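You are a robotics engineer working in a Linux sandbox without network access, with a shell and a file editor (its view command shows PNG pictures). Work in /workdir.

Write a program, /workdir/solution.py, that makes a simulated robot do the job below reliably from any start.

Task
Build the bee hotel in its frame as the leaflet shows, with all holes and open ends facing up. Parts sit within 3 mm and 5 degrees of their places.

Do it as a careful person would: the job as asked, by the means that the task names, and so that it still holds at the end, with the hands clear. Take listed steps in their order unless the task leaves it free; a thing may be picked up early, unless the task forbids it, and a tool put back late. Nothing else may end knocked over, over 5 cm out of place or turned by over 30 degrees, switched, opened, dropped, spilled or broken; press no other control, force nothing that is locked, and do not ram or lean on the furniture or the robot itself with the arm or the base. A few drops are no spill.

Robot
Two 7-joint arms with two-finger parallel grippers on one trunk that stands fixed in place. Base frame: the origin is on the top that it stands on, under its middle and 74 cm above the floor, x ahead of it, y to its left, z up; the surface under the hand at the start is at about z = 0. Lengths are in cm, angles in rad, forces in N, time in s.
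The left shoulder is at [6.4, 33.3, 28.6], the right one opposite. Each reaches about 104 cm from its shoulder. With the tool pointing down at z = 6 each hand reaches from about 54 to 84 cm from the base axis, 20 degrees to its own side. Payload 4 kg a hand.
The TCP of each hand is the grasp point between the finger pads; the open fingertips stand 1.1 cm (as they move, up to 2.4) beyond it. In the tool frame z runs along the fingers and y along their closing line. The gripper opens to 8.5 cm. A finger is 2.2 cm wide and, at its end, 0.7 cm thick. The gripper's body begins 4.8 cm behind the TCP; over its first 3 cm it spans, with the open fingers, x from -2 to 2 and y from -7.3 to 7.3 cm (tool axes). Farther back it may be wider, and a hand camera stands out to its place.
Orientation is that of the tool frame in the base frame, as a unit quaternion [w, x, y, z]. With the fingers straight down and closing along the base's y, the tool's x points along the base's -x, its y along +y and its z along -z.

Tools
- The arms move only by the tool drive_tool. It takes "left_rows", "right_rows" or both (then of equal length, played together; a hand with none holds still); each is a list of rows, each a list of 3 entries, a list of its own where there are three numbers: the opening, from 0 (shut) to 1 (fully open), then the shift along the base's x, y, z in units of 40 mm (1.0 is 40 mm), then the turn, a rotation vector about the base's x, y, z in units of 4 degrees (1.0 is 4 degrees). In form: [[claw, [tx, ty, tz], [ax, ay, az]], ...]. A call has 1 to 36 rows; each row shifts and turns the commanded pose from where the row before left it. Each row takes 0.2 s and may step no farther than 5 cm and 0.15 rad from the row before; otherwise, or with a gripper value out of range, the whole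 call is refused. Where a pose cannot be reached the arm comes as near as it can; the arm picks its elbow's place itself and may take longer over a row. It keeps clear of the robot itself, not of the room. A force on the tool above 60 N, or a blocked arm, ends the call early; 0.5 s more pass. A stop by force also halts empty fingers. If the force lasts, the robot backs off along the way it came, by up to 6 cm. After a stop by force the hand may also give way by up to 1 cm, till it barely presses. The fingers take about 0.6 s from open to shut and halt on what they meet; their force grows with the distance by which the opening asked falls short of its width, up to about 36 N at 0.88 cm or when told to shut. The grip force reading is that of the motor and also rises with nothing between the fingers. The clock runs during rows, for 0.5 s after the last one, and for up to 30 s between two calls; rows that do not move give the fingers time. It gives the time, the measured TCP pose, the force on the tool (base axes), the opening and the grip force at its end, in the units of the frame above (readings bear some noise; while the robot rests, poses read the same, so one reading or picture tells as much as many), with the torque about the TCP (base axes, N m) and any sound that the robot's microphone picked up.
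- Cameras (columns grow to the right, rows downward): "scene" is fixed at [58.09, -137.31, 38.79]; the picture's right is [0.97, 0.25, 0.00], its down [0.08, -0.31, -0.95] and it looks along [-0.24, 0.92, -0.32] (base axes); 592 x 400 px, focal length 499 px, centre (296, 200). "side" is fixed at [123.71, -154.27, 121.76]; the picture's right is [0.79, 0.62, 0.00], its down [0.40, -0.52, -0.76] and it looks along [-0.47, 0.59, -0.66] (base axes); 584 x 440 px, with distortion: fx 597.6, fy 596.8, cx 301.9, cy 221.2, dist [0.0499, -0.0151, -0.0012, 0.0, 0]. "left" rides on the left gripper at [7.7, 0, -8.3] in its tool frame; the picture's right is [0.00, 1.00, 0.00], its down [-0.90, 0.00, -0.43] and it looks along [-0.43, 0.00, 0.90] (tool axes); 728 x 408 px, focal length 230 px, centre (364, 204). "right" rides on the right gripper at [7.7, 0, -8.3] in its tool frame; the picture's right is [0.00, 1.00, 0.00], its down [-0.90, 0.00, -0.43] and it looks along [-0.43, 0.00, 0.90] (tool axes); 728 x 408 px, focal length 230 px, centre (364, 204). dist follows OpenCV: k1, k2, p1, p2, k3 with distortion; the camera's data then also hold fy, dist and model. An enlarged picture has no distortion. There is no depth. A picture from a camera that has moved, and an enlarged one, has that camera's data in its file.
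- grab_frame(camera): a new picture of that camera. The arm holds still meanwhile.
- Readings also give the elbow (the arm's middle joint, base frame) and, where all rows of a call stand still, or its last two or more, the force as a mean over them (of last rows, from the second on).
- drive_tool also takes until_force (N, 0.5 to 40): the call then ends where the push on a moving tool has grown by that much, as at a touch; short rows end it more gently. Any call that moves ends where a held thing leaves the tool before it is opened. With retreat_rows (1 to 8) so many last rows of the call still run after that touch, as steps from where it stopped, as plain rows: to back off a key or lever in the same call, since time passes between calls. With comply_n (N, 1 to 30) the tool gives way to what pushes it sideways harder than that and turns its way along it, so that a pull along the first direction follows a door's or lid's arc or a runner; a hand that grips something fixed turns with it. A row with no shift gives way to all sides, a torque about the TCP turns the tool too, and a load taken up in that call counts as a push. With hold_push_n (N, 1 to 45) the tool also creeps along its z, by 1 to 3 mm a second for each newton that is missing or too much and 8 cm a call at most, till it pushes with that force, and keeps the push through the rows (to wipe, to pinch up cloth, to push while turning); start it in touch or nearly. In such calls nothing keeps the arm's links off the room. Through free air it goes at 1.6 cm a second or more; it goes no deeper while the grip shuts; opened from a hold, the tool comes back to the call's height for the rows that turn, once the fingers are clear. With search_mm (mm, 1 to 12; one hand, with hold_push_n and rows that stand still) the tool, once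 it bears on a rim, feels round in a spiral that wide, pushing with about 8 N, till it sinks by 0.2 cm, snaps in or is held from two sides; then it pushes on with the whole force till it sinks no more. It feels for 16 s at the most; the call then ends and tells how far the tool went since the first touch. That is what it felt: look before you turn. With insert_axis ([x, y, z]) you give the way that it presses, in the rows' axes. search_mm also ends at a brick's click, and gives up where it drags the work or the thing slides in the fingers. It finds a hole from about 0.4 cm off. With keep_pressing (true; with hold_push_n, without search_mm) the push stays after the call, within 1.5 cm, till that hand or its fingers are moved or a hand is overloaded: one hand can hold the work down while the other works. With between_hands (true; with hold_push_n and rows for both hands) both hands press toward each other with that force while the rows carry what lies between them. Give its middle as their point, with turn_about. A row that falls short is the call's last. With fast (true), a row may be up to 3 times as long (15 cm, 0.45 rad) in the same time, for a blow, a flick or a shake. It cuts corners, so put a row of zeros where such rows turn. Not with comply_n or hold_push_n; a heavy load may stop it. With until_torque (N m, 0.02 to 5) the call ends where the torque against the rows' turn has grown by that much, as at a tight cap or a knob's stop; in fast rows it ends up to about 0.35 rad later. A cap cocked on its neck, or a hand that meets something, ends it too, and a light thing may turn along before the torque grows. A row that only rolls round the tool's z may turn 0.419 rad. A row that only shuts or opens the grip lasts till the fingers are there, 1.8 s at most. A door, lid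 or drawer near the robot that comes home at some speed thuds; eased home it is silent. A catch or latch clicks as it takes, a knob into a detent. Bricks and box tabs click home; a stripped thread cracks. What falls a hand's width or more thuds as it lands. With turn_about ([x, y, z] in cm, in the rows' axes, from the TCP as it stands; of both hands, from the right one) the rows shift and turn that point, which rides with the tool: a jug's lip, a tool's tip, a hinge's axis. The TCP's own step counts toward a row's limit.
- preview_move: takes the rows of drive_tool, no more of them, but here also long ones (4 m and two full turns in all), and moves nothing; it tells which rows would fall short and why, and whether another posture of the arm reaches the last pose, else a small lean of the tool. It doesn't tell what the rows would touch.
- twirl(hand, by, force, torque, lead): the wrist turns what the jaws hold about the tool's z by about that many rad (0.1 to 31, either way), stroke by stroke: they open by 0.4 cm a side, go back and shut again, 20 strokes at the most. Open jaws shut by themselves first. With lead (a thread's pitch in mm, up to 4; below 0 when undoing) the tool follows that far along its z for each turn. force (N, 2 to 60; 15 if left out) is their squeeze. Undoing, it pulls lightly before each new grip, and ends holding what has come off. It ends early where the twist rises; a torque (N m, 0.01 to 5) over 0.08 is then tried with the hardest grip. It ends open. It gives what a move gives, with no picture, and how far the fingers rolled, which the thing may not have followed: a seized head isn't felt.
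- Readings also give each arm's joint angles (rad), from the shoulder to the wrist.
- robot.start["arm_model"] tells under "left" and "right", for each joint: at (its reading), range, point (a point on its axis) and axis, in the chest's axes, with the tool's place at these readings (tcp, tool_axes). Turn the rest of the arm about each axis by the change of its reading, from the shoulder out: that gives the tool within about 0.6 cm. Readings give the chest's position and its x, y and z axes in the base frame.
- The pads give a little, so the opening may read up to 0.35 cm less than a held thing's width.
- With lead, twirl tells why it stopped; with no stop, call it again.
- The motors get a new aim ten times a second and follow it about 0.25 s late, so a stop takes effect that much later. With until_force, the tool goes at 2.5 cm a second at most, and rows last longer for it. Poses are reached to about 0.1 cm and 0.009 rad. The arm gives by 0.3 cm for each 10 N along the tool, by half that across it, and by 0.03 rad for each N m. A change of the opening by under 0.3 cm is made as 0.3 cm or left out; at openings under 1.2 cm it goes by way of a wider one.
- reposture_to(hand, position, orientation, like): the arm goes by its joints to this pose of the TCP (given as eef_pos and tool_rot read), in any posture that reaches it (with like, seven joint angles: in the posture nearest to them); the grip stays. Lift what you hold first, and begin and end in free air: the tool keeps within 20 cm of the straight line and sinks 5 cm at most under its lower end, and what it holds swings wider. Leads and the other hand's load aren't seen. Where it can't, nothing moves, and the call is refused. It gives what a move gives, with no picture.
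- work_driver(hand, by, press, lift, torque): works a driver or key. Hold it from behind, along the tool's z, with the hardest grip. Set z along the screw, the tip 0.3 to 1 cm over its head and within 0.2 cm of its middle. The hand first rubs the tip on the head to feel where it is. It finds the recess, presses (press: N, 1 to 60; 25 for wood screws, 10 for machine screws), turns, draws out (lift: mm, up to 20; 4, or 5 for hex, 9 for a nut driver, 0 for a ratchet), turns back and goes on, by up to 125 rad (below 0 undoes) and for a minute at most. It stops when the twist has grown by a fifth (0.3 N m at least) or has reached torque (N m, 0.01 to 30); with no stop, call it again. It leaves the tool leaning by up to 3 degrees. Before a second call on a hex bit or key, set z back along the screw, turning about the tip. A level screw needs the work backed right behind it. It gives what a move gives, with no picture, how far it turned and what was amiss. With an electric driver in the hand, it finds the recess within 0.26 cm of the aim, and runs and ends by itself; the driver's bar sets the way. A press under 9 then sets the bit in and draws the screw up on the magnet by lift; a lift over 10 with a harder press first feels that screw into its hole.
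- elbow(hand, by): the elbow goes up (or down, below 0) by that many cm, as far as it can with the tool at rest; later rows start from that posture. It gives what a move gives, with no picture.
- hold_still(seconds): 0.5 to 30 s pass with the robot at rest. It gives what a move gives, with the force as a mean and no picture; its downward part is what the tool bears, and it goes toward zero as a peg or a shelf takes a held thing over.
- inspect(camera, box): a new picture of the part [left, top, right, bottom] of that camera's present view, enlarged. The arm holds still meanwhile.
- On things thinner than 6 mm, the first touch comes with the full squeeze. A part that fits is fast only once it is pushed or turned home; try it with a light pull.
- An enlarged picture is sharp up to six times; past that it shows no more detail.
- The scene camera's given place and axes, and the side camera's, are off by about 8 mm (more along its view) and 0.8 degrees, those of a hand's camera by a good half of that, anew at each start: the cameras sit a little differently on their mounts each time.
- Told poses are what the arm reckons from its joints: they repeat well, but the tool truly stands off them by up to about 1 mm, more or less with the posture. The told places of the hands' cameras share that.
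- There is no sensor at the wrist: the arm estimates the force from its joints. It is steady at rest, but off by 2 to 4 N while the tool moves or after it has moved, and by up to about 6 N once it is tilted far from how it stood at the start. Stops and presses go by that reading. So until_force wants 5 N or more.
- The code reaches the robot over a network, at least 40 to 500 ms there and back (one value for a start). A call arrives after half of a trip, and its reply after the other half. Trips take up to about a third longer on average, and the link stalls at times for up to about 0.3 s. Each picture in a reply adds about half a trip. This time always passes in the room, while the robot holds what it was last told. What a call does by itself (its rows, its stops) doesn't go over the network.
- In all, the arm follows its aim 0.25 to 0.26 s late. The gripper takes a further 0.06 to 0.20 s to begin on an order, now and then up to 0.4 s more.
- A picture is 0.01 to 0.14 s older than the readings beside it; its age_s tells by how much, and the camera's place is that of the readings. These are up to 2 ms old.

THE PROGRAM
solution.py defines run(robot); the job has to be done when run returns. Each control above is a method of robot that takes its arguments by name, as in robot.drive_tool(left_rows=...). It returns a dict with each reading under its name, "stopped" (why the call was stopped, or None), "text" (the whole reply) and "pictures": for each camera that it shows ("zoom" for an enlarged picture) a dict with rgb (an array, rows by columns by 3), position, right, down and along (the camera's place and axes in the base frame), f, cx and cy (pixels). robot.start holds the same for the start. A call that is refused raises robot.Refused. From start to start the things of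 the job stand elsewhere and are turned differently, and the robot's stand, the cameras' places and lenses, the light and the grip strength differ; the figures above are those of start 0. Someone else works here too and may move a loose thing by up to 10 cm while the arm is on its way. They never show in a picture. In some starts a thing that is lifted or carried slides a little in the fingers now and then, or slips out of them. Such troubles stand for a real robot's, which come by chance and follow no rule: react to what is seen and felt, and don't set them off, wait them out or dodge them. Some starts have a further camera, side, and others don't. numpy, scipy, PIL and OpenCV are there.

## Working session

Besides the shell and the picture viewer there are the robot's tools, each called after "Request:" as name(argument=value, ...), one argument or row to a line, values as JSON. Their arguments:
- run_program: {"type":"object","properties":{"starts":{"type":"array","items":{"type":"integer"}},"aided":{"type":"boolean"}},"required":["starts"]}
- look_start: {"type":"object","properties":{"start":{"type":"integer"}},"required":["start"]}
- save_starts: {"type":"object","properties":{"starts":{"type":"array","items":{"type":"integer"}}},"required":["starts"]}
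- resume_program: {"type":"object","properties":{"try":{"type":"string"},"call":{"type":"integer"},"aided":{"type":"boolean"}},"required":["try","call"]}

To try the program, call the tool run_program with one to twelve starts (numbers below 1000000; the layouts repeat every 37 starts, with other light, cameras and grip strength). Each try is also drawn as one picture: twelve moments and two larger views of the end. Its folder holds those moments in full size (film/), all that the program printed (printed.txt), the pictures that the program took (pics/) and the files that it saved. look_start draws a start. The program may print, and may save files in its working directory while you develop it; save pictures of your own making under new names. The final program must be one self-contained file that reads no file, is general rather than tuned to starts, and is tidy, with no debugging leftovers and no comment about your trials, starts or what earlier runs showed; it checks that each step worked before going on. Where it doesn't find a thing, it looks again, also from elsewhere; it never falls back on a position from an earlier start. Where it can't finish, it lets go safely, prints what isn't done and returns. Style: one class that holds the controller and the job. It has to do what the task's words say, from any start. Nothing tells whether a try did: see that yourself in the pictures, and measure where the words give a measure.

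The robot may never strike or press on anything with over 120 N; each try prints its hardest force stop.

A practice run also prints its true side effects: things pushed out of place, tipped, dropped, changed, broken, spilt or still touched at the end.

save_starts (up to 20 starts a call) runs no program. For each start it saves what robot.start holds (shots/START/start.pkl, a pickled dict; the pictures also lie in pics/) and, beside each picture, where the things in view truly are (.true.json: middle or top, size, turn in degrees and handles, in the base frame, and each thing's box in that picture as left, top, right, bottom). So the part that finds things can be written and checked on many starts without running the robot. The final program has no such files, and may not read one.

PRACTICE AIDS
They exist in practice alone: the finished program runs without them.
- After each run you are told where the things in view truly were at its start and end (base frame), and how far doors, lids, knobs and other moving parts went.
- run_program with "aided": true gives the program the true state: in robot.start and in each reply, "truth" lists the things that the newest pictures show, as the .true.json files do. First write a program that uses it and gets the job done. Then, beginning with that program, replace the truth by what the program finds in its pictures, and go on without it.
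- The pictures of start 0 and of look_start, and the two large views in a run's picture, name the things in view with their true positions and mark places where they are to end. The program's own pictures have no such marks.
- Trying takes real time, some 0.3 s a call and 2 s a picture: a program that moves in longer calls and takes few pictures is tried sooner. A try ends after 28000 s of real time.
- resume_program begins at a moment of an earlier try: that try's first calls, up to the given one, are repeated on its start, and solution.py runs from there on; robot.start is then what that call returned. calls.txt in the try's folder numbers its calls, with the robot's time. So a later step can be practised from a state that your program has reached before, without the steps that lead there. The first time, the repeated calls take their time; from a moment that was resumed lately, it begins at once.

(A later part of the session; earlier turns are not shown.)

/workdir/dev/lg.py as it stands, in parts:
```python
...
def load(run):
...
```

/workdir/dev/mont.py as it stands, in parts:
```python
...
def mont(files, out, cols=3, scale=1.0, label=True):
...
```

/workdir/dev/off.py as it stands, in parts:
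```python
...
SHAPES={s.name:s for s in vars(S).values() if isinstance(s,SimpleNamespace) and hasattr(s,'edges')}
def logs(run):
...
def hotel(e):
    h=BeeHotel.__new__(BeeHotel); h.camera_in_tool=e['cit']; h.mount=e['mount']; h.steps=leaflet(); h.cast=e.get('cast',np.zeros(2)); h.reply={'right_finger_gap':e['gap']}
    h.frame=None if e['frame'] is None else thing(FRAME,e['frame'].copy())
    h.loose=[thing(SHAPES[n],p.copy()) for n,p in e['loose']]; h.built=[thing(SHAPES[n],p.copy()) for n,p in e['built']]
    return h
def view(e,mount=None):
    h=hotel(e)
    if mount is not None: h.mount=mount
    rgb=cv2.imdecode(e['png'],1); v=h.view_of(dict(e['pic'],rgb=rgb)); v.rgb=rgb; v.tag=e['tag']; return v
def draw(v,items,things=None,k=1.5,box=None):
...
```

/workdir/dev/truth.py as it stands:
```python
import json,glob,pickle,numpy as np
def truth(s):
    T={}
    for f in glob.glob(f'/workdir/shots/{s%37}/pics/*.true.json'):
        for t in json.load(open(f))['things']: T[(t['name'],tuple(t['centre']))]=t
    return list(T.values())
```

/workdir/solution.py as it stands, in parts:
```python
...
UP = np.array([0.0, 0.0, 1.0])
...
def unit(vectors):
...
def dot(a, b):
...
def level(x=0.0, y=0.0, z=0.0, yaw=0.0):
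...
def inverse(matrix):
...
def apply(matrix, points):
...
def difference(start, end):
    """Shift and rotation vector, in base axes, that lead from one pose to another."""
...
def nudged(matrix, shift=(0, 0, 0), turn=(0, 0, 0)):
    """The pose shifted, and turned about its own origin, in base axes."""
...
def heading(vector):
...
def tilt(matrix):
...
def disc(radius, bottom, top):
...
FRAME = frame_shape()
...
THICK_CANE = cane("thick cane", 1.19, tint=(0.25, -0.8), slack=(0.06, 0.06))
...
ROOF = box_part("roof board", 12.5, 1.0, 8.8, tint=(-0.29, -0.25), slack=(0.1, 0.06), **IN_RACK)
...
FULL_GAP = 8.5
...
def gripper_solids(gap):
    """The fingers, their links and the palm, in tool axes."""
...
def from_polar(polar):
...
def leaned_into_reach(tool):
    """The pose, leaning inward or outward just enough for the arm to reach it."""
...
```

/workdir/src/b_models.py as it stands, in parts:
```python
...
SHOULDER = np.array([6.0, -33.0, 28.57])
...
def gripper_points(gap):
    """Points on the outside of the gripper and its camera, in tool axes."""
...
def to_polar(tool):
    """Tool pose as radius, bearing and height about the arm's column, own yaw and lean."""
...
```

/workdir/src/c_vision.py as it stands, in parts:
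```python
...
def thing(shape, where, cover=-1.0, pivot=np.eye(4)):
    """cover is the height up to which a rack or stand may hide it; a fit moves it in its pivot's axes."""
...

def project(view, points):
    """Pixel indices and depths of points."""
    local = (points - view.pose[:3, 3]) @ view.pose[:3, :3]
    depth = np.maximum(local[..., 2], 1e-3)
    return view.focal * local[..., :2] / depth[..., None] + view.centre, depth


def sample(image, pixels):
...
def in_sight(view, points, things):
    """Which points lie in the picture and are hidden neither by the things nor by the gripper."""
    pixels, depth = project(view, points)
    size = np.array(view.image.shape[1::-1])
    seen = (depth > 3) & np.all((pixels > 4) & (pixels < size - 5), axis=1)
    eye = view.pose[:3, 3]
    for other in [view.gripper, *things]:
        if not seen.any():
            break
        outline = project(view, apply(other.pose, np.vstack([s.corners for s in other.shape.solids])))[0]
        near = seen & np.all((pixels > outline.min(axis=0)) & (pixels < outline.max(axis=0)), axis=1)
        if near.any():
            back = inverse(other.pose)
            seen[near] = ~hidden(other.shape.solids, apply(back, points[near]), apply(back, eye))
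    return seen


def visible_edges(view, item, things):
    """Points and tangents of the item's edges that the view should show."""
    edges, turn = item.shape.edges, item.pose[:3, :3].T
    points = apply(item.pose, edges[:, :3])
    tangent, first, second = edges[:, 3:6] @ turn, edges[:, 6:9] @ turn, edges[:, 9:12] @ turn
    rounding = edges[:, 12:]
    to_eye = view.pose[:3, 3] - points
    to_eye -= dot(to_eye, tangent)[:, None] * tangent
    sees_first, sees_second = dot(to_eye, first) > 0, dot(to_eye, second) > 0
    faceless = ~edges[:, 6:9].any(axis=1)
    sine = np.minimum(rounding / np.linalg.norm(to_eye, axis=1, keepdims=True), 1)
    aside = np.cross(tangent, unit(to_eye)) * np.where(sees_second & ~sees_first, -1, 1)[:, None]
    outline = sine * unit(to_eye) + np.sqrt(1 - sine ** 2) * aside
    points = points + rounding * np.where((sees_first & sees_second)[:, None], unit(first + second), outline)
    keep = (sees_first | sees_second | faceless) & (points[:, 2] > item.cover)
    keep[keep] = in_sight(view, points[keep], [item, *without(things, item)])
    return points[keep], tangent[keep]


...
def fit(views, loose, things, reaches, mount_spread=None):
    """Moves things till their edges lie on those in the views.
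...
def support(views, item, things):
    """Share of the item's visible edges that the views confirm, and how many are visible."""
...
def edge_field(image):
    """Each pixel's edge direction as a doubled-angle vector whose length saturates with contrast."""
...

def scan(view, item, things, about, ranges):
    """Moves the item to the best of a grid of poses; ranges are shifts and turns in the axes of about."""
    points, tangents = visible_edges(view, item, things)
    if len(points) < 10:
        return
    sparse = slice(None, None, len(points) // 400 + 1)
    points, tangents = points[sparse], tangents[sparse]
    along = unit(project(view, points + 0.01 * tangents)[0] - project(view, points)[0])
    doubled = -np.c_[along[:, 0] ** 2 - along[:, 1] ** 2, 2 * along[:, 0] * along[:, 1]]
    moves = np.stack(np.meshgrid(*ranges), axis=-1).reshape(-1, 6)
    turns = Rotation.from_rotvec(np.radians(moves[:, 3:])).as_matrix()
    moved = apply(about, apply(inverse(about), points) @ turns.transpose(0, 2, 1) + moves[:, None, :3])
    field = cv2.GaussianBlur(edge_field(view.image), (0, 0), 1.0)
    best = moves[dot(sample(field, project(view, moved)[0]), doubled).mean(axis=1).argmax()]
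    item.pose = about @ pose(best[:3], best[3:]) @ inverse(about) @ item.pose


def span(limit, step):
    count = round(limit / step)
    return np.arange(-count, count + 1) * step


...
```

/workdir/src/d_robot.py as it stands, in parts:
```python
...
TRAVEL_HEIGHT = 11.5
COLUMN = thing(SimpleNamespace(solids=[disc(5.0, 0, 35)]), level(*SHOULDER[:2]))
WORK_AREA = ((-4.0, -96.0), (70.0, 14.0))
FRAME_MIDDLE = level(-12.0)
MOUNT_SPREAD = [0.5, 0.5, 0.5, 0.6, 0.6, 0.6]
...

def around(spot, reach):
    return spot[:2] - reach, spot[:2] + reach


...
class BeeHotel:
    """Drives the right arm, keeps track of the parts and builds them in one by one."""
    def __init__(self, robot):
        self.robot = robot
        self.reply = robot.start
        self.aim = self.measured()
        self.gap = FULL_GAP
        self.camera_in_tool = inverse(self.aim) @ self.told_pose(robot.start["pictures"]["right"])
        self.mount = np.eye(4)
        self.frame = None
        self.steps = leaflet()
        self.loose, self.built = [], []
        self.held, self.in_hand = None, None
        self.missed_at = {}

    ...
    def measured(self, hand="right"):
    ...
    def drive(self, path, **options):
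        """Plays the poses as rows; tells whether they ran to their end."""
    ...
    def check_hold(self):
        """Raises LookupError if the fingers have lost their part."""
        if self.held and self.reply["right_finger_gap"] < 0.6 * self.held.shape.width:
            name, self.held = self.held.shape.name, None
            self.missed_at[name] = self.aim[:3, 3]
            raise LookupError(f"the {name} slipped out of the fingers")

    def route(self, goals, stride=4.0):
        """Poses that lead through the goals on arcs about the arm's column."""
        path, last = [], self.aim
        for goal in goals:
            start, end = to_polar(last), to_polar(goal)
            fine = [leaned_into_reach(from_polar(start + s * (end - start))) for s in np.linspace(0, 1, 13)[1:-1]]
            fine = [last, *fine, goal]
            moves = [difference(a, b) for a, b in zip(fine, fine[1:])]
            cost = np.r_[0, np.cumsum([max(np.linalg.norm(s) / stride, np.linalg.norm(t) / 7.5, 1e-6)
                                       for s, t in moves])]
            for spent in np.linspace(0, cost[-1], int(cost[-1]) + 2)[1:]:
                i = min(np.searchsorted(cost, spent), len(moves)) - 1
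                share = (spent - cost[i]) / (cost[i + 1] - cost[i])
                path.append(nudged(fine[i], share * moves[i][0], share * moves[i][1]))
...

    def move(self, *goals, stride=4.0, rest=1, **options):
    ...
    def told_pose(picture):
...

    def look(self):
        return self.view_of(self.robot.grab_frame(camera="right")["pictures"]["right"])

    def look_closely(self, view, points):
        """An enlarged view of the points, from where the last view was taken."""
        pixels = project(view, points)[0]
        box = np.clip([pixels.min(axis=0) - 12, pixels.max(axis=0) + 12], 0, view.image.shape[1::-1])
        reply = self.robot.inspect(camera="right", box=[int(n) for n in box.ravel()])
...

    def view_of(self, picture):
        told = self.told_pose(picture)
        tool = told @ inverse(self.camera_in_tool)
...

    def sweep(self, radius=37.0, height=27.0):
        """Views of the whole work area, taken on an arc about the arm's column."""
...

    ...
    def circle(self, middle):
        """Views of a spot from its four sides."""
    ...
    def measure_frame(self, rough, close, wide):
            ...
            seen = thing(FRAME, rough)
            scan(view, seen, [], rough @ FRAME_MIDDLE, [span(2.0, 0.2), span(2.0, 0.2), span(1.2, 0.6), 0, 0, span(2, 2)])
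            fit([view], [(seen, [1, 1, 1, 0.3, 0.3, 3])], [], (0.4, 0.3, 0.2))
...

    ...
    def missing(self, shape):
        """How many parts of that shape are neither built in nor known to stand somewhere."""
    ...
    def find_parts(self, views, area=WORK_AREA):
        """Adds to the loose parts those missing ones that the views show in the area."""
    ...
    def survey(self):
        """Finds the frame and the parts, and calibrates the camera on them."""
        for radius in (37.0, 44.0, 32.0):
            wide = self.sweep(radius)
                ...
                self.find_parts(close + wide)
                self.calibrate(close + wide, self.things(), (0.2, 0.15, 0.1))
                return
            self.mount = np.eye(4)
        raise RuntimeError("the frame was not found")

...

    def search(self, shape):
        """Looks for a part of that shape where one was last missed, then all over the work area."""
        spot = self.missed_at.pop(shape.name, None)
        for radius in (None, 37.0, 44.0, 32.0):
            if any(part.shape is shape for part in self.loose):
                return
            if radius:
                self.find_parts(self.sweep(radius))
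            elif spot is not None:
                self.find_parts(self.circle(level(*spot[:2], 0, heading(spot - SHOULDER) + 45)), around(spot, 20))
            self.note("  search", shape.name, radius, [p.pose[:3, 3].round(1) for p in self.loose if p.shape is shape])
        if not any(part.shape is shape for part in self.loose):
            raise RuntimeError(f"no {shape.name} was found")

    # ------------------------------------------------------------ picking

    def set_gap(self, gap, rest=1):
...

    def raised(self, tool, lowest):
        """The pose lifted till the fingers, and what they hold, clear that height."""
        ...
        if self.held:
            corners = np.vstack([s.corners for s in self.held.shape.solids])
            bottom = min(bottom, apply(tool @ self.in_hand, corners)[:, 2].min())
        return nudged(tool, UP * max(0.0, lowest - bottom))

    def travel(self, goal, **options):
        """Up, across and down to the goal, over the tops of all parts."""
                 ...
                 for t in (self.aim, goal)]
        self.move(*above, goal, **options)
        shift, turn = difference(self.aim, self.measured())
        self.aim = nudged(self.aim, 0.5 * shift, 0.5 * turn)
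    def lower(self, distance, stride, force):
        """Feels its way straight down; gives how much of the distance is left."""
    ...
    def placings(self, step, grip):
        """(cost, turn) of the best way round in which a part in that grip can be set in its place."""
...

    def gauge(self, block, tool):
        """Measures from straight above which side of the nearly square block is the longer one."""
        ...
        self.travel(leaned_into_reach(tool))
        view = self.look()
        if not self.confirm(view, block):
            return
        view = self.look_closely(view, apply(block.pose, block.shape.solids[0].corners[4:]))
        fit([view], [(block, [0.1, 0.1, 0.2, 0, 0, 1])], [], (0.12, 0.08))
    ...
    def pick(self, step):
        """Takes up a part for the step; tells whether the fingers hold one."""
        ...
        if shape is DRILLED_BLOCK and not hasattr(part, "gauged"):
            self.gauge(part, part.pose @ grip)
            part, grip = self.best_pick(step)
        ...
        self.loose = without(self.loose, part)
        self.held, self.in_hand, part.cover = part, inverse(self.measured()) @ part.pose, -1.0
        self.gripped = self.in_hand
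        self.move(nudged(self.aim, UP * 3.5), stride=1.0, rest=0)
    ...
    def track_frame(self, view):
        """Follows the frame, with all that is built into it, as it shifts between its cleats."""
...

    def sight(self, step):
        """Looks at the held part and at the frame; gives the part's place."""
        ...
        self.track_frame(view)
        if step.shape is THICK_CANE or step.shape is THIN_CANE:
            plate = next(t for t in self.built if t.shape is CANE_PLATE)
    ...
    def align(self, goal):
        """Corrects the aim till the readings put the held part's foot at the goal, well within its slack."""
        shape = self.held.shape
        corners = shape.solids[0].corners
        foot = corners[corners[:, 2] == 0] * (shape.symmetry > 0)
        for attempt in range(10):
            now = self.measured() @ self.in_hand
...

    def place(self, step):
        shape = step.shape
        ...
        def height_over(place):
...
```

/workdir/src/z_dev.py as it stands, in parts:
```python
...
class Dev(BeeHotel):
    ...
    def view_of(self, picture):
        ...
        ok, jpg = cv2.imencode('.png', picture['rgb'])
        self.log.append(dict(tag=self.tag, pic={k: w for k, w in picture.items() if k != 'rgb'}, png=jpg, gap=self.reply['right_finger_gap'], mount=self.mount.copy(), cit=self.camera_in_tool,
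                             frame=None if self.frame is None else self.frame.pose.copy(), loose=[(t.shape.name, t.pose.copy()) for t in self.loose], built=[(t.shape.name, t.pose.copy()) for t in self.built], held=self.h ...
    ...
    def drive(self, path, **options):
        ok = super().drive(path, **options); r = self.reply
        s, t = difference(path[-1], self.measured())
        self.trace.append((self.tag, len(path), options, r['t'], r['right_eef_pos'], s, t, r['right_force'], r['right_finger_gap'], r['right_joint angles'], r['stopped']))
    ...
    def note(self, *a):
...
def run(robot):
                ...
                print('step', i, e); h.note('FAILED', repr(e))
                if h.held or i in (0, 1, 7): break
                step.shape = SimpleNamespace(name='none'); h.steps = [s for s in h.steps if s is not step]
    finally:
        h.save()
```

View /workdir/dev/m1.png

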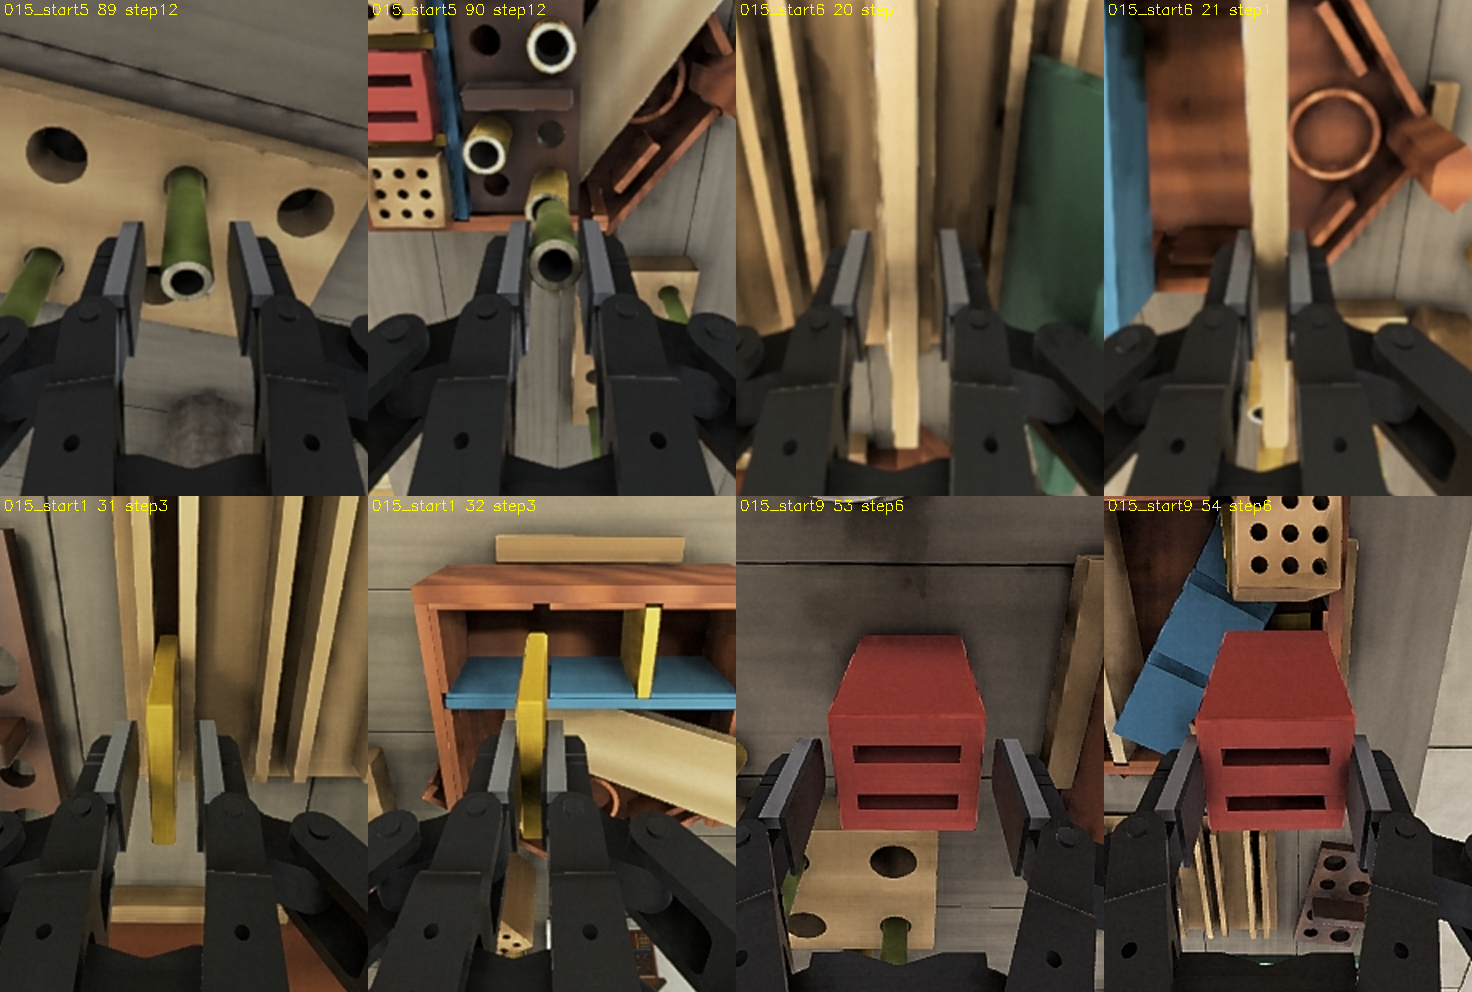

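```bash
cd /workdir; python3 - <<'E'
s=open('src/c_vision.py').read()
i=s.index('def scan('); j=s.index('def span(')
s=s[:i]+'''def scan(views, item, things, about, ranges):
    """Moves the item to the best of a grid of poses; ranges are shifts and turns in the axes of about."""
    moves = np.stack(np.meshgrid(*ranges), axis=-1).reshape(-1, 6)
    turns = Rotation.from_rotvec(np.radians(moves[:, 3:])).as_matrix()
    scores = -1e-6 * np.linalg.norm(moves, axis=1)
    for view in views:
        points, tangents = visible_edges(view, item, things)
        if len(points) < 10:
            continue
        sparse = slice(None, None, len(points) // 300 + 1)
        points, tangents = points[sparse], tangents[sparse]
        along = unit(project(view, points + 0.01 * tangents)[0] - project(view, points)[0])
        doubled = -np.c_[along[:, 0] ** 2 - along[:, 1] ** 2, 2 * along[:, 0] * along[:, 1]]
        moved = apply(about, apply(inverse(about), points) @ turns.transpose(0, 2, 1) + moves[:, None, :3])
        field = cv2.GaussianBlur(edge_field(view.image), (0, 0), 1.0)
        scores += dot(sample(field, project(view, moved)[0]), doubled).mean(axis=1)
    best = moves[scores.argmax()]
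    item.pose = about @ pose(best[:3], best[3:]) @ inverse(about) @ item.pose


'''+s[j:]
open('src/c_vision.py','w').write(s)

s=open('src/d_robot.py').read()
s=s.replace("scan(view, seen,","scan([view], seen,")
i=s.index('    def look(self):'); j=s.index('    def sweep(')
s=s[:i]+'''    def view_of(self, picture, camera):
        """The picture with its camera's corrected pose."""
        told = self.told_pose(picture)
        tool = told @ inverse(self.camera_in_tool) if camera == "right" else self.measured()
        view = SimpleNamespace(
            image=cv2.GaussianBlur(picture["rgb"].astype(np.float32), (0, 0), 0.7), camera=camera,
            focal=picture["f"], centre=np.array([picture["cx"], picture["cy"]]) - 0.5,
            pose=told @ self.mounts[camera], tool=tool,
            gripper=thing(SimpleNamespace(solids=gripper_solids(self.reply["right_finger_gap"])), tool))
        view.usable = usable_part(view)
        return view

    def look(self):
        return self.view_of(self.robot.grab_frame(camera="right")["pictures"]["right"], "right")

    def look_closely(self, view, points):
        """An enlarged view of the points by a camera that hasn't moved since its last view."""
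        pixels = project(view, points)[0]
        box = np.clip([pixels.min(axis=0) - 8, pixels.max(axis=0) + 8], 0, view.image.shape[1::-1])
        reply = self.robot.inspect(camera=view.camera, box=[int(n) for n in box.ravel()])
        return self.view_of(reply["pictures"]["zoom"], view.camera)

    def look_across(self, *items):
        """An enlarged view of the frame and the items by the scene camera, or none if it doesn't show the frame."""
        view = self.look_closely(self.overview, np.vstack([corners_of(item) for item in (self.frame, *items)]))
        things = [*self.things(), *items]
        fit([view], [(self.frame, np.zeros(6))], things, (0.25, 0.15, 0.1), [0.1, 0.1, 0.1, 0.02, 0.02, 0.1])
        self.note("    across", support([view], self.frame, things))
        return [view] if support([view], self.frame, things)[0] > 0.45 else []

    def calibrate_scene_camera(self):
        view = self.look_closely(self.overview, corners_of(self.frame) + np.array([[[-3, -3, -3]], [[3, 3, 3]]]))
        seen = thing(FRAME, self.frame.pose)
        scan([view], seen, self.loose, view.pose, [span(4.0, 0.1), span(4.0, 0.1), 0, 0, 0, 0])
        before = view.pose
        view.pose = self.frame.pose @ inverse(seen.pose) @ view.pose
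        fit([view], [(self.frame, np.zeros(6))], self.loose, (0.4, 0.3, 0.2, 0.15, 0.1), [1, 1, 1.5, 0.8, 0.8, 0.8])
        self.mounts["scene"] = inverse(before) @ view.pose
        self.overview.pose = view.pose
        self.note("scene", np.r_[difference(np.eye(4), self.mounts["scene"])], support([view], self.frame, self.loose))

'''+s[j:]
s=s.replace("        pixels = project(view, points)[0]\n        box","        pixels = project(view, points.reshape(-1, 3))[0]\n        box")
s=s.replace("        self.mount = np.eye(4)\n        self.frame = None",'''        self.mounts = {"right": np.eye(4), "scene": np.eye(4)}
        self.overview = self.view_of(robot.start["pictures"]["scene"], "scene")
        self.frame = None''')
s=re.sub(r'self\.mount\b','self.mounts["right"]',s) if (re:=__import__('re')) else s
s=s.replace('''(0.2, 0.15, 0.1))
                return
''','''(0.2, 0.15, 0.1))
                self.calibrate_scene_camera()
                return
''')
s=s.replace('''            corners = np.vstack([s.corners for s in self.held.shape.solids])
            bottom = min(bottom, apply(tool @ self.in_hand, corners)[:, 2].min())''','''            bottom = min(bottom, corners_of(thing(self.held.shape, tool @ self.in_hand))[:, 2].min())''')
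s=s.replace("apply(block.pose, block.shape.solids[0].corners[4:])","corners_of(block)")
open('src/d_robot.py','w').write(s)

s=open('src/c_vision.py').read()
s=s.replace('''def project(view, points):''','''def corners_of(item):
    return apply(item.pose, np.vstack([body.corners for body in item.shape.solids]))


def project(view, points):''')
s=s.replace("project(view, apply(other.pose, np.vstack([s.corners for s in other.shape.solids])))[0]","project(view, corners_of(other))[0]")
s=s.replace('''def visible_edges(''','''def usable_part(view):
    """For each pixel, how well it serves to look down on things: steeply, and past the gripper."""
    rows, columns = np.indices(view.image.shape[:2])[:, 2::4, 2::4]
    rays = unit(np.dstack([columns - view.centre[0], rows - view.centre[1], np.full(rows.shape, view.focal)]))
    points = apply(view.pose, 25 * rays.reshape(-1, 3))
    free = cv2.erode(in_sight(view, points, []).reshape(rows.shape).astype(np.float32), np.ones((5, 5)))
    steepness = np.clip((-rays @ view.pose[2, :3] - 0.5) / 0.35, 0, 1).astype(np.float32)
    return cv2.resize(free * steepness, view.image.shape[1::-1])


def visible_edges(''')
open('src/c_vision.py','w').write(s)

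s=open('src/z_dev.py').read()
s=s.replace("def view_of(self, picture):\n        v = super().view_of(picture)","def view_of(self, picture, camera):\n        v = super().view_of(picture, camera)\n        if not hasattr(self, 'steps'): return v")
s=s.replace("mount=self.mount.copy(),","mount=self.mounts[camera].copy(), camera=camera, tool=self.measured(),")
open('src/z_dev.py','w').write(s)
s=open('dev/off.py').read()
s=s.replace("h.mount=e['mount'];","h.mounts={'right':e['mount'],'scene':e['mount']}; h.measured=lambda: e['tool']; h.note=lambda *a: None;")
s=s.replace("if mount is not None: h.mount=mount","if mount is not None: h.mounts['right']=mount").replace("h.view_of(dict(e['pic'],rgb=rgb))","h.view_of(dict(e['pic'],rgb=rgb),e.get('camera','right'))")
open('dev/off.py','w').write(s)
E
cat src/[a-dz]_*.py > solution.py; cd dev; cat > t7.py <<'E'
from off import *
ims=[]
for st in range(1,11):
    L,s=logs('015_start%d'%st); e=L[12]; h=hotel(e); d=pickle.load(open(f'/workdir/shots/{st}/start.pkl','rb')); pic=d['pictures']['scene']
    h.mounts['scene']=np.eye(4); h.measured=lambda: pose((0,0,200)); h.overview=h.view_of(pic,'scene'); h.note=lambda *a: print(st,a[1].round(2),a[2])
    class R:
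        def inspect(self,camera,box):
            x0,y0,x1,y1=box; k=min(592/(x1-x0),400/(y1-y0)); rgb=cv2.resize(pic['rgb'][y0:y1,x0:x1],None,fx=k,fy=k,interpolation=cv2.INTER_CUBIC); self.rgb=rgb
            return {'pictures':{'zoom':dict(pic,rgb=rgb,f=pic['f']*k,cx=(pic['cx']-x0)*k,cy=(pic['cy']-y0)*k)}}
    h.robot=R(); t=time.time(); h.calibrate_scene_camera(); 
    v=h.look_closely(h.overview,corners_of(h.frame)); v.rgb=h.robot.rgb; v.tag=str(st); ims.append(cv2.resize(draw(v,[h.frame],h.things(),0.75),(400,260)))
mont(ims,'m1.png',4)
E
python3 t7.py
```

```text
1 [-0.34  0.24 -2.59  0.32  0.33  0.5 ] (np.float64(0.7336627336101621), 1016)
2 [ 0.18 -0.47  0.15  0.1   0.34  0.58] (np.float64(0.7755097959621208), 943)
3 [ 0.21  0.19 -0.55 -0.41 -0.27  0.05] (np.float64(0.7945967528271777), 955)
4 [ 0.14 -0.69  0.33 -0.38  0.43 -0.36] (np.float64(0.7646075304427867), 812)
5 [ 0.78 -0.61 -0.61 -0.13  0.51  0.52] (np.float64(0.6636384978858748), 941)
6 [-1.18 -0.13 -2.14 -0.27  0.04  0.54] (np.float64(0.7621470595443756), 1011)
7 [ 0.12 -0.07 -1.12 -0.76  0.24  0.62] (np.float64(0.7400305118099714), 955)
8 [-0.08 -0.69 -2.06  0.08 -0.59  0.43] (np.float64(0.8390197384735915), 879)
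9 [ 0.03 -0.84 -0.34  0.18 -0.45 -0.01] (np.float64(0.7806500975777386), 981)
10 [ 0.08 -0.58 -0.56 -0.46  0.13  0.4 ] (np.float64(0.7420174921796122), 978)
```

View /workdir/dev/m1.png

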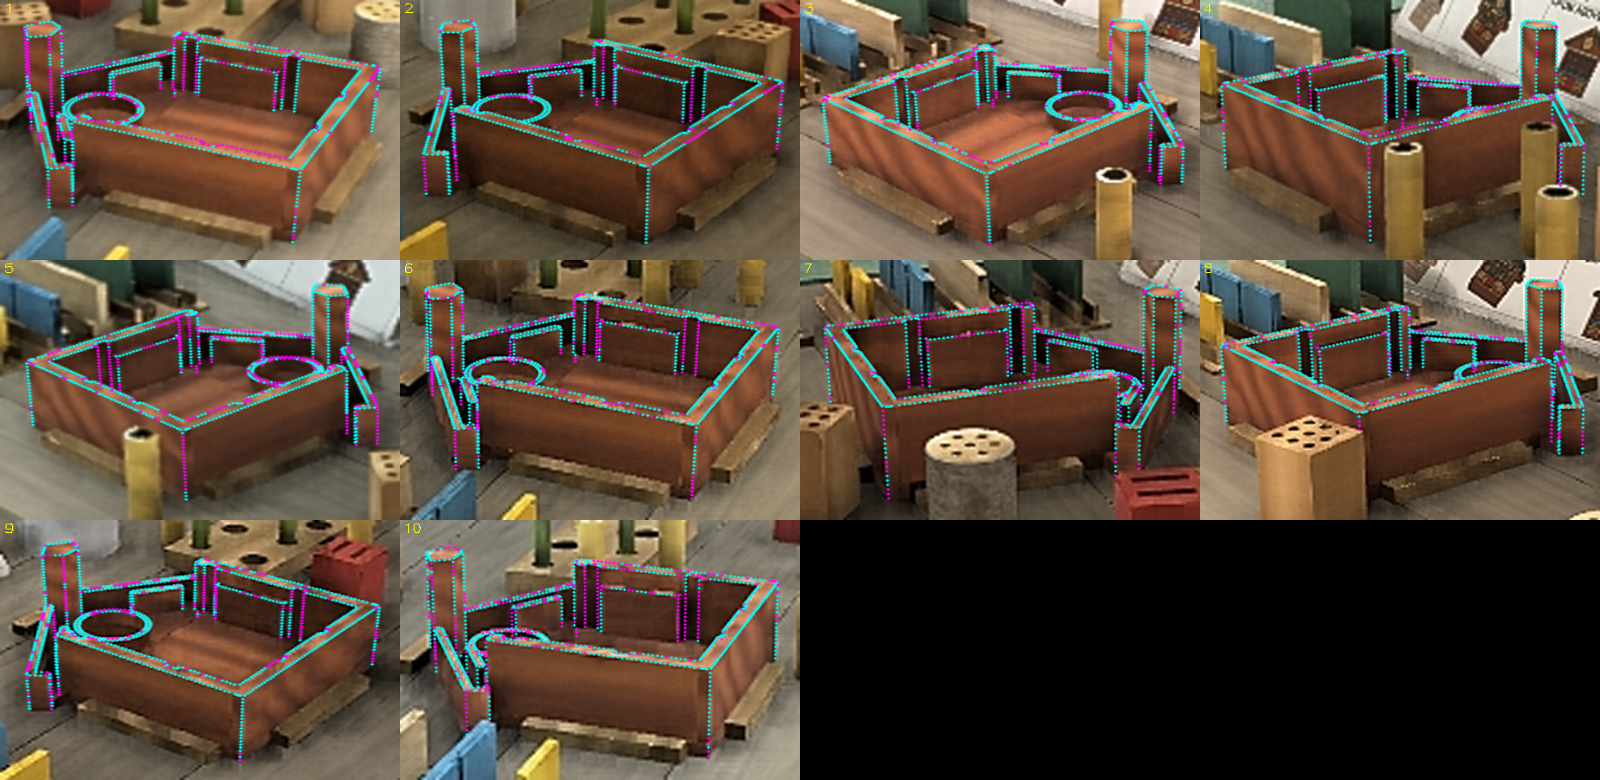

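```bash
cd /workdir/dev; cat > t8.py <<'E'
from off import *
out=[]
for st in range(1,11):
    L,s=logs('015_start%d'%st)
    for i,e in enumerate(L):
        tool=BeeHotel.told_pose(e['pic'])@inverse(e['cit']); P=gripper_points(e['gap']); W=apply(tool,P); r=np.linalg.norm(W[:,:2]-SHOULDER[:2],axis=1)
        body=P[:,2]<-2; cam=P[:,0]>6
        if r.min()<11: out.append((r[body&~cam].min(),r[~body].min(),r[cam].min(),st,i,e['tag'],to_polar(tool).round(0),e['gap']))
for o in sorted(out,key=lambda o:o[0])[:14]: print('%.1f %.1f %.1f'%o[:3],*o[3:])
E
python3 t8.py; grep -n "STOP.*near" ../runs/015_start*/notes.txt | awk '{print $1,$NF}'
```

```text
5.8 7.0 15.7 3 50 step5 [13. 50. 13. 97. 20. 12.] 8.47
5.8 7.0 15.7 3 51 step5 [13. 50. 13. 97. 20. 12.] 8.47
5.9 5.7 16.5 1 45 step5 [ 10.  -4.  14. 129.  10.  21.] 8.5
5.9 5.7 16.5 1 44 step5 [ 10.  -4.  14. 129.  10.  21.] 8.5
7.7 9.7 17.4 6 45 step5 [ 15. -88.  15. 259. -18.   0.] 8.52
7.7 9.7 17.4 6 46 step5 [ 15. -88.  15. 259. -18.   0.] 8.52
8.5 8.4 19.3 7 44 step4 [ 13.   9.  14. 231. -11.  22.] 8.53
8.5 8.4 19.3 7 45 step4 [ 13.   9.  14. 231. -11.  22.] 8.53
9.0 6.3 17.6 7 105 step10 [  8.  34.   9. 176.   2.  33.] 3.57
9.5 7.3 17.3 10 44 step5 [  8. -51.  13. 184.  -4.  40.] 8.51
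9.5 7.3 17.3 10 45 step5 [  8. -51.  13. 184.  -4.  40.] 8.51
9.9 8.2 19.0 3 53 step5 [ 11. -20.   8. 163.   8.  26.] 6.07
10.0 7.0 17.5 7 104 step10 [  8.  34.  14. 176.   2.  33.] 6.35
10.0 8.8 19.1 3 52 step5 [ 11. -21.  13. 164.   8.  26.] 8.47
../runs/015_start3/notes.txt:105:STOP #49
../runs/015_start7/notes.txt:93:STOP #43
```

```bash
cd /workdir; python3 - <<'E'
s=open('src/d_robot.py').read()
s=s.replace("[disc(5.0, 0, 35)]","[disc(5.0, 0, 35), disc(7.5, 11, 35)]")
s=s.replace('< 0.6 * self.held.shape.width:','< self.held.shape.width - 0.45:')
s=s.replace('''        self.move(*above, goal, **options)
''','''        outside = [leaned_into_reach(from_polar(np.r_[22.0, to_polar(t)[1:4], 0, 0])) if to_polar(t)[0] < 22 else t
                   for t in above]
        apart = np.abs(to_polar(above[0]) - to_polar(above[1]))[[1, 3]].max() > 15
        self.move(above[0], *outside * int(apart), above[1], goal, **options)
''')
s=s.replace('''            start, end = to_polar(last), to_polar(goal)
''','''            if goal is last:
                continue
            start, end = to_polar(last), to_polar(goal)
''')

i=s.index('    def search(self, shape):'); j=s.index('    # ------------------------------------------------------------ picking')
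s=s[:i]+'''    def search(self, shape):
        """Looks for the missing parts of that shape where one was last missed, then all over the work area."""
        spot = self.missed_at.pop(shape.name, None)
        if self.missing(shape) and spot is not None:
            self.gap = FULL_GAP
            self.find_parts(self.circle(level(*spot[:2], 0, heading(spot - SHOULDER) + 45)), around(spot, 20))
            self.note("  search near", shape.name, self.missing(shape))
        for radius in SWEEP_RADII:
            if self.missing(shape):
                self.find_parts(self.sweep(radius))
                self.note("  search", shape.name, radius, self.missing(shape))
        if self.missing(shape):
            raise RuntimeError(f"a {shape.name} was not found")

'''+s[j:]
s=s.replace("for radius in (37.0, 44.0, 32.0):","for radius in SWEEP_RADII:").replace("FRAME_MIDDLE = ","SWEEP_RADII = (37.0, 44.0, 30.0)\nFRAME_MIDDLE = ")

i=s.index('    def gauge(self'); j=s.index('        view = self.look()',i)
s=s[:i]+'''    def gauge(self, block):
        """Measures from straight above which side of the nearly square block is the longer one."""
        radius, bearing = to_polar(block.pose)[:2]
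        above = from_polar([radius + 1.0, bearing, 18.0, 40.0 if radius < 35 else 180.0, 0, 0])
        self.travel(leaned_into_reach(above @ pose(-self.camera_in_tool[:3, 3] * (1, 1, 0))))
'''+s[j:]
s=s.replace("self.gauge(part, part.pose @ grip)","self.gauge(part)")
s=s.replace('''        self.held, self.in_hand, part.cover = part, inverse(self.measured()) @ part.pose, -1.0
''','''        shift, turn = difference(inverse(grip), inverse(self.measured()) @ part.pose)
        self.held, self.in_hand, part.cover = part, nudged(inverse(grip), shift * (1, 0, 1), turn * (0, 1, 0)), -1.0
''')

i=s.index('    def sight(self, step):'); j=s.index('        if step.shape is THICK_CANE')
s=s[:i]+'''    def track_held(self, views):
        """Follows the held part as it slides or turns between the pads."""
        part, tool = self.held, views[0].tool
        things = self.things()
        kept, slid = (thing(part.shape, tool @ self.in_hand, pivot=inverse(self.in_hand)) for _ in range(2))
        scan(views, slid, things, tool, [span(1.5, 0.15), 0, span(1.5, 0.15), 0, span(21, 1.5), 0])
        for guess in (kept, slid):
            fit(views, [(guess, [0.2, 0.1, 0.2, 0.5, 1.5, 0.5])], things, (0.3, 0.2, 0.12, 0.08))
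            guess.merit = np.mean([support([view], guess, things)[0] for view in views])
        best = slid if slid.merit > kept.merit + 0.05 else kept
        part.pose, self.in_hand = best.pose, inverse(tool) @ best.pose
        self.note("    in hand", np.r_[difference(self.gripped, self.in_hand)], *[support([view], part, things) for view in views], "SLID" * (best is slid))
        return best.merit

    def sight(self, step):
        """Looks at the held part and at the frame; gives the part's place."""
        view = self.look()
        self.check_hold()
        self.held.pose = view.tool @ self.in_hand
        self.track_frame(view)
        if self.track_held([view, *self.look_across(self.held)]) < 0.6:
            self.track_held([view])
        things = [*self.things(), self.held]
'''+s[j:]

i=s.index('    def place(self, step):')
s=s[:i]+'''    def height_over(self, place):
        return (self.measured() @ self.in_hand)[2, 3] - place[2, 3]

    def insert(self, step, turn, offset):
        """Brings the held part from above its place down to its seat; tells whether it got there."""
        depth = step.entry - step.place[2, 3]
        goal = self.sight(step) @ turn
        self.align(nudged(goal @ level(*offset), UP * (depth + 0.3)))
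        left = self.lower(self.height_over(goal) - depth + 0.9, 0.15, 8)
        self.note("  entry", left, np.r_[difference(np.eye(4), inverse(goal) @ self.measured() @ self.in_hand)] - [0, 0, depth, 0, 0, 0])
        goal = self.sight(step) @ turn
        self.note("  entered", np.r_[difference(np.eye(4), inverse(goal) @ self.measured() @ self.in_hand)] - [0, 0, depth, 0, 0, 0])
        foot = apply(inverse(goal) @ self.held.pose, foot_of(step.shape))
        if foot[:, 2].max() > depth - 0.35 or tilt(self.held.pose) > 3:
            return False
        left = self.lower(self.height_over(goal) - 0.3, 0.45, 15)
        if left < 0.3:
            self.move(nudged(self.aim, -UP * 0.7), stride=0.12, rest=0, until_force=8)
        self.note("  seated", left, np.r_[difference(np.eye(4), inverse(goal) @ self.measured() @ self.in_hand)])
        return self.height_over(goal) < 0.3

    def place(self, step):
        """Sets the held part in its place and lets go of it."""
        shape = step.shape
        cost, turn = self.placings(step, inverse(self.in_hand))
        turn, place = level(yaw=turn), self.frame.pose @ step.place
        aside = level(0.6 * (shape is ROOF))

        def tool_over(height):
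            return nudged(place @ aside @ turn @ inverse(self.in_hand), UP * (height - place[2, 3]))

        self.travel(self.raised(tool_over(0), TRAVEL_HEIGHT), stride=3.0)
        place = self.sight(step)
        self.move(self.raised(tool_over(0), TRAVEL_HEIGHT), tool_over(step.entry + 0.4), stride=1.0, until_force=10)
        for offset in DITHER:
            if self.insert(step, turn, 0.08 * np.array(offset)):
                break
            self.move(self.raised(self.aim, step.entry + 0.5), stride=0.5)
        else:
            raise RuntimeError(f"the {shape.name} does not go into its place")
        part, self.held = self.held, None
        self.set_gap(shape.width + 0.5)
        part.pose = self.frame.pose @ step.place
        self.built.append(part)
        self.move(self.raised(self.aim, TRAVEL_HEIGHT), stride=1.5)
        view = self.look()
        self.track_frame(view)
        fit([view], [(part, [0.2, 0.2, 0.1, 0.5, 0.5, 1.0 * (shape.symmetry > 0)])], self.things(), (0.3, 0.2, 0.12, 0.08))
        self.note("  check", np.r_[difference(np.eye(4), inverse(self.frame.pose @ step.place) @ part.pose)], support([view], part, self.things()))
        if support([view], part, self.things())[0] < 0.6:
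            raise RuntimeError(f"the {shape.name} is not in its place")

    def carry_out(self, step):
        for _ in range(8):
            try:
                if self.pick(step):
                    return self.place(step)
            except LookupError as loss:
                self.note("LOST", repr(loss), self.reply["stopped"], self.aim[:3, 3])
                print(loss, self.aim[:3, 3].round(1), self.reply["t"], (self.reply["stopped"] or "")[:18])
                self.move(self.raised(self.aim, TRAVEL_HEIGHT), stride=1.5)
        raise RuntimeError(f"the {step.shape.name} could not be taken up")
'''
s=s.replace('''        corners = shape.solids[0].corners
        foot = corners[corners[:, 2] == 0] * (shape.symmetry > 0)
''','''        foot = foot_of(shape)
''')
s=s.replace('''def around(''','''def foot_of(shape):
    """The corners of a part's foot; of a round one, its middle."""
    corners = shape.solids[0].corners
    return corners[corners[:, 2] == 0] * (shape.symmetry > 0)


def around(''')
s=s.replace("FRAME_MIDDLE = ","DITHER = [(0, 0), (0, 0), (1, 0), (-1, 0), (0, 1), (0, -1), (2, 0), (-2, 0)]\nFRAME_MIDDLE = ")
open('src/d_robot.py','w').write(s)

s=open('src/c_vision.py').read()
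s=s.replace("field = cv2.GaussianBlur(edge_field(view.image), (0, 0), 1.0)\n        scores","field = cv2.GaussianBlur(edge_field(view.image), (0, 0), 1.2)\n        scores")
open('src/c_vision.py','w').write(s)

s=open('src/z_dev.py').read()
i=s.index("                if h.held or i in"); j=s.index("    finally:")
s=s[:i]+"                break\n"+s[j:]
s=s.replace('''        ok = super().drive(path, **options); r = self.reply
''','''        try: ok = super().drive(path, **options)
        except LookupError:
            self.note('  lost in path of', len(path), 'from', path[0][:3, 3], 'to', path[-1][:3, 3]); raise
        r = self.reply
''')
open('src/z_dev.py','w').write(s)
E
cat src/[a-dz]_*.py > solution.py; python3 -c "import solution"; cd dev; python3 - <<'E'
from off import *
L,s=logs('015_start8'); e=L[12]; h=hotel(e); print([(n,h.missing(sh)) for n,sh in SHAPES.items() if h.missing(sh)])
print([(n,p[:2,3].round(1)) for n,p in e['loose'] if 'cane' in n or n=='log'])
E
cat > ../dev/rep.py <<'E'
"""rep.py RUN [starts]: condensed report of the notes"""
import re,sys,glob
for d in sorted(glob.glob(f'/workdir/runs/{sys.argv[1]}_start*'),key=lambda d:int(d.split('start')[1])):
    s=d.split('start')[1]
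    if sys.argv[2:] and s not in sys.argv[2:]: continue
    print('#####',s); step=None; last=None
    for l in open(d+'/notes.txt'):
        l=l.rstrip()
        if l.startswith('== step'): step=l.split()[2]
        m=re.search(r'in hand \[(.*?)\] \((.*?),',l); show=False
        if m:
            v=[float(x) for x in m.group(1).split()]
            show=(max(map(abs,v[:3]))>0.3 or max(map(abs,v[3:]))>2 or float(m.group(2))<0.75) and not(last and last[0]==step and max(abs(a-b)*w for a,b,w in zip(v,last[1],[5,5,5,1,1,1]))<1) or 'SLID' in l
            if show: last=(step,v)
        elif l.startswith(('LOST',)): print(step,'LOST',l[-30:])
        elif l.startswith(('FAILED','STOP','  search','  gone','  lost','!')): show=True
        elif l.startswith('  gauge'): show='nan' in l
        elif l.startswith('  entry'): show=float(l.split()[1])>0.29
        elif l.startswith('  seated'): show=float(l.split()[1])>0.2
        elif l.startswith(('  check','    across','  seen')): show=float(re.search(r'\((.*?),',l).group(1))<(0.5 if 'across' in l else 0.75)
        if show: print(step,re.sub(' +',' ',l)[:115])
E
```

```text
[('thick cane', 1)]
[('thick cane', array([ 15.7, -38.6])), ('thin cane', array([ 29. , -29.4])), ('cane plate', array([ 55. , -74.8])), ('thin cane', array([ 35. , -23.6])), ('thin cane', array([ 29. , -17.8])), ('thick cane', array([ 38.9, -26.3])), ('thick cane', array([ 23. , -24.6])), ('thin cane', array([ 35., -12.])), ('log', array([ 53.1, -15.3]))]
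```

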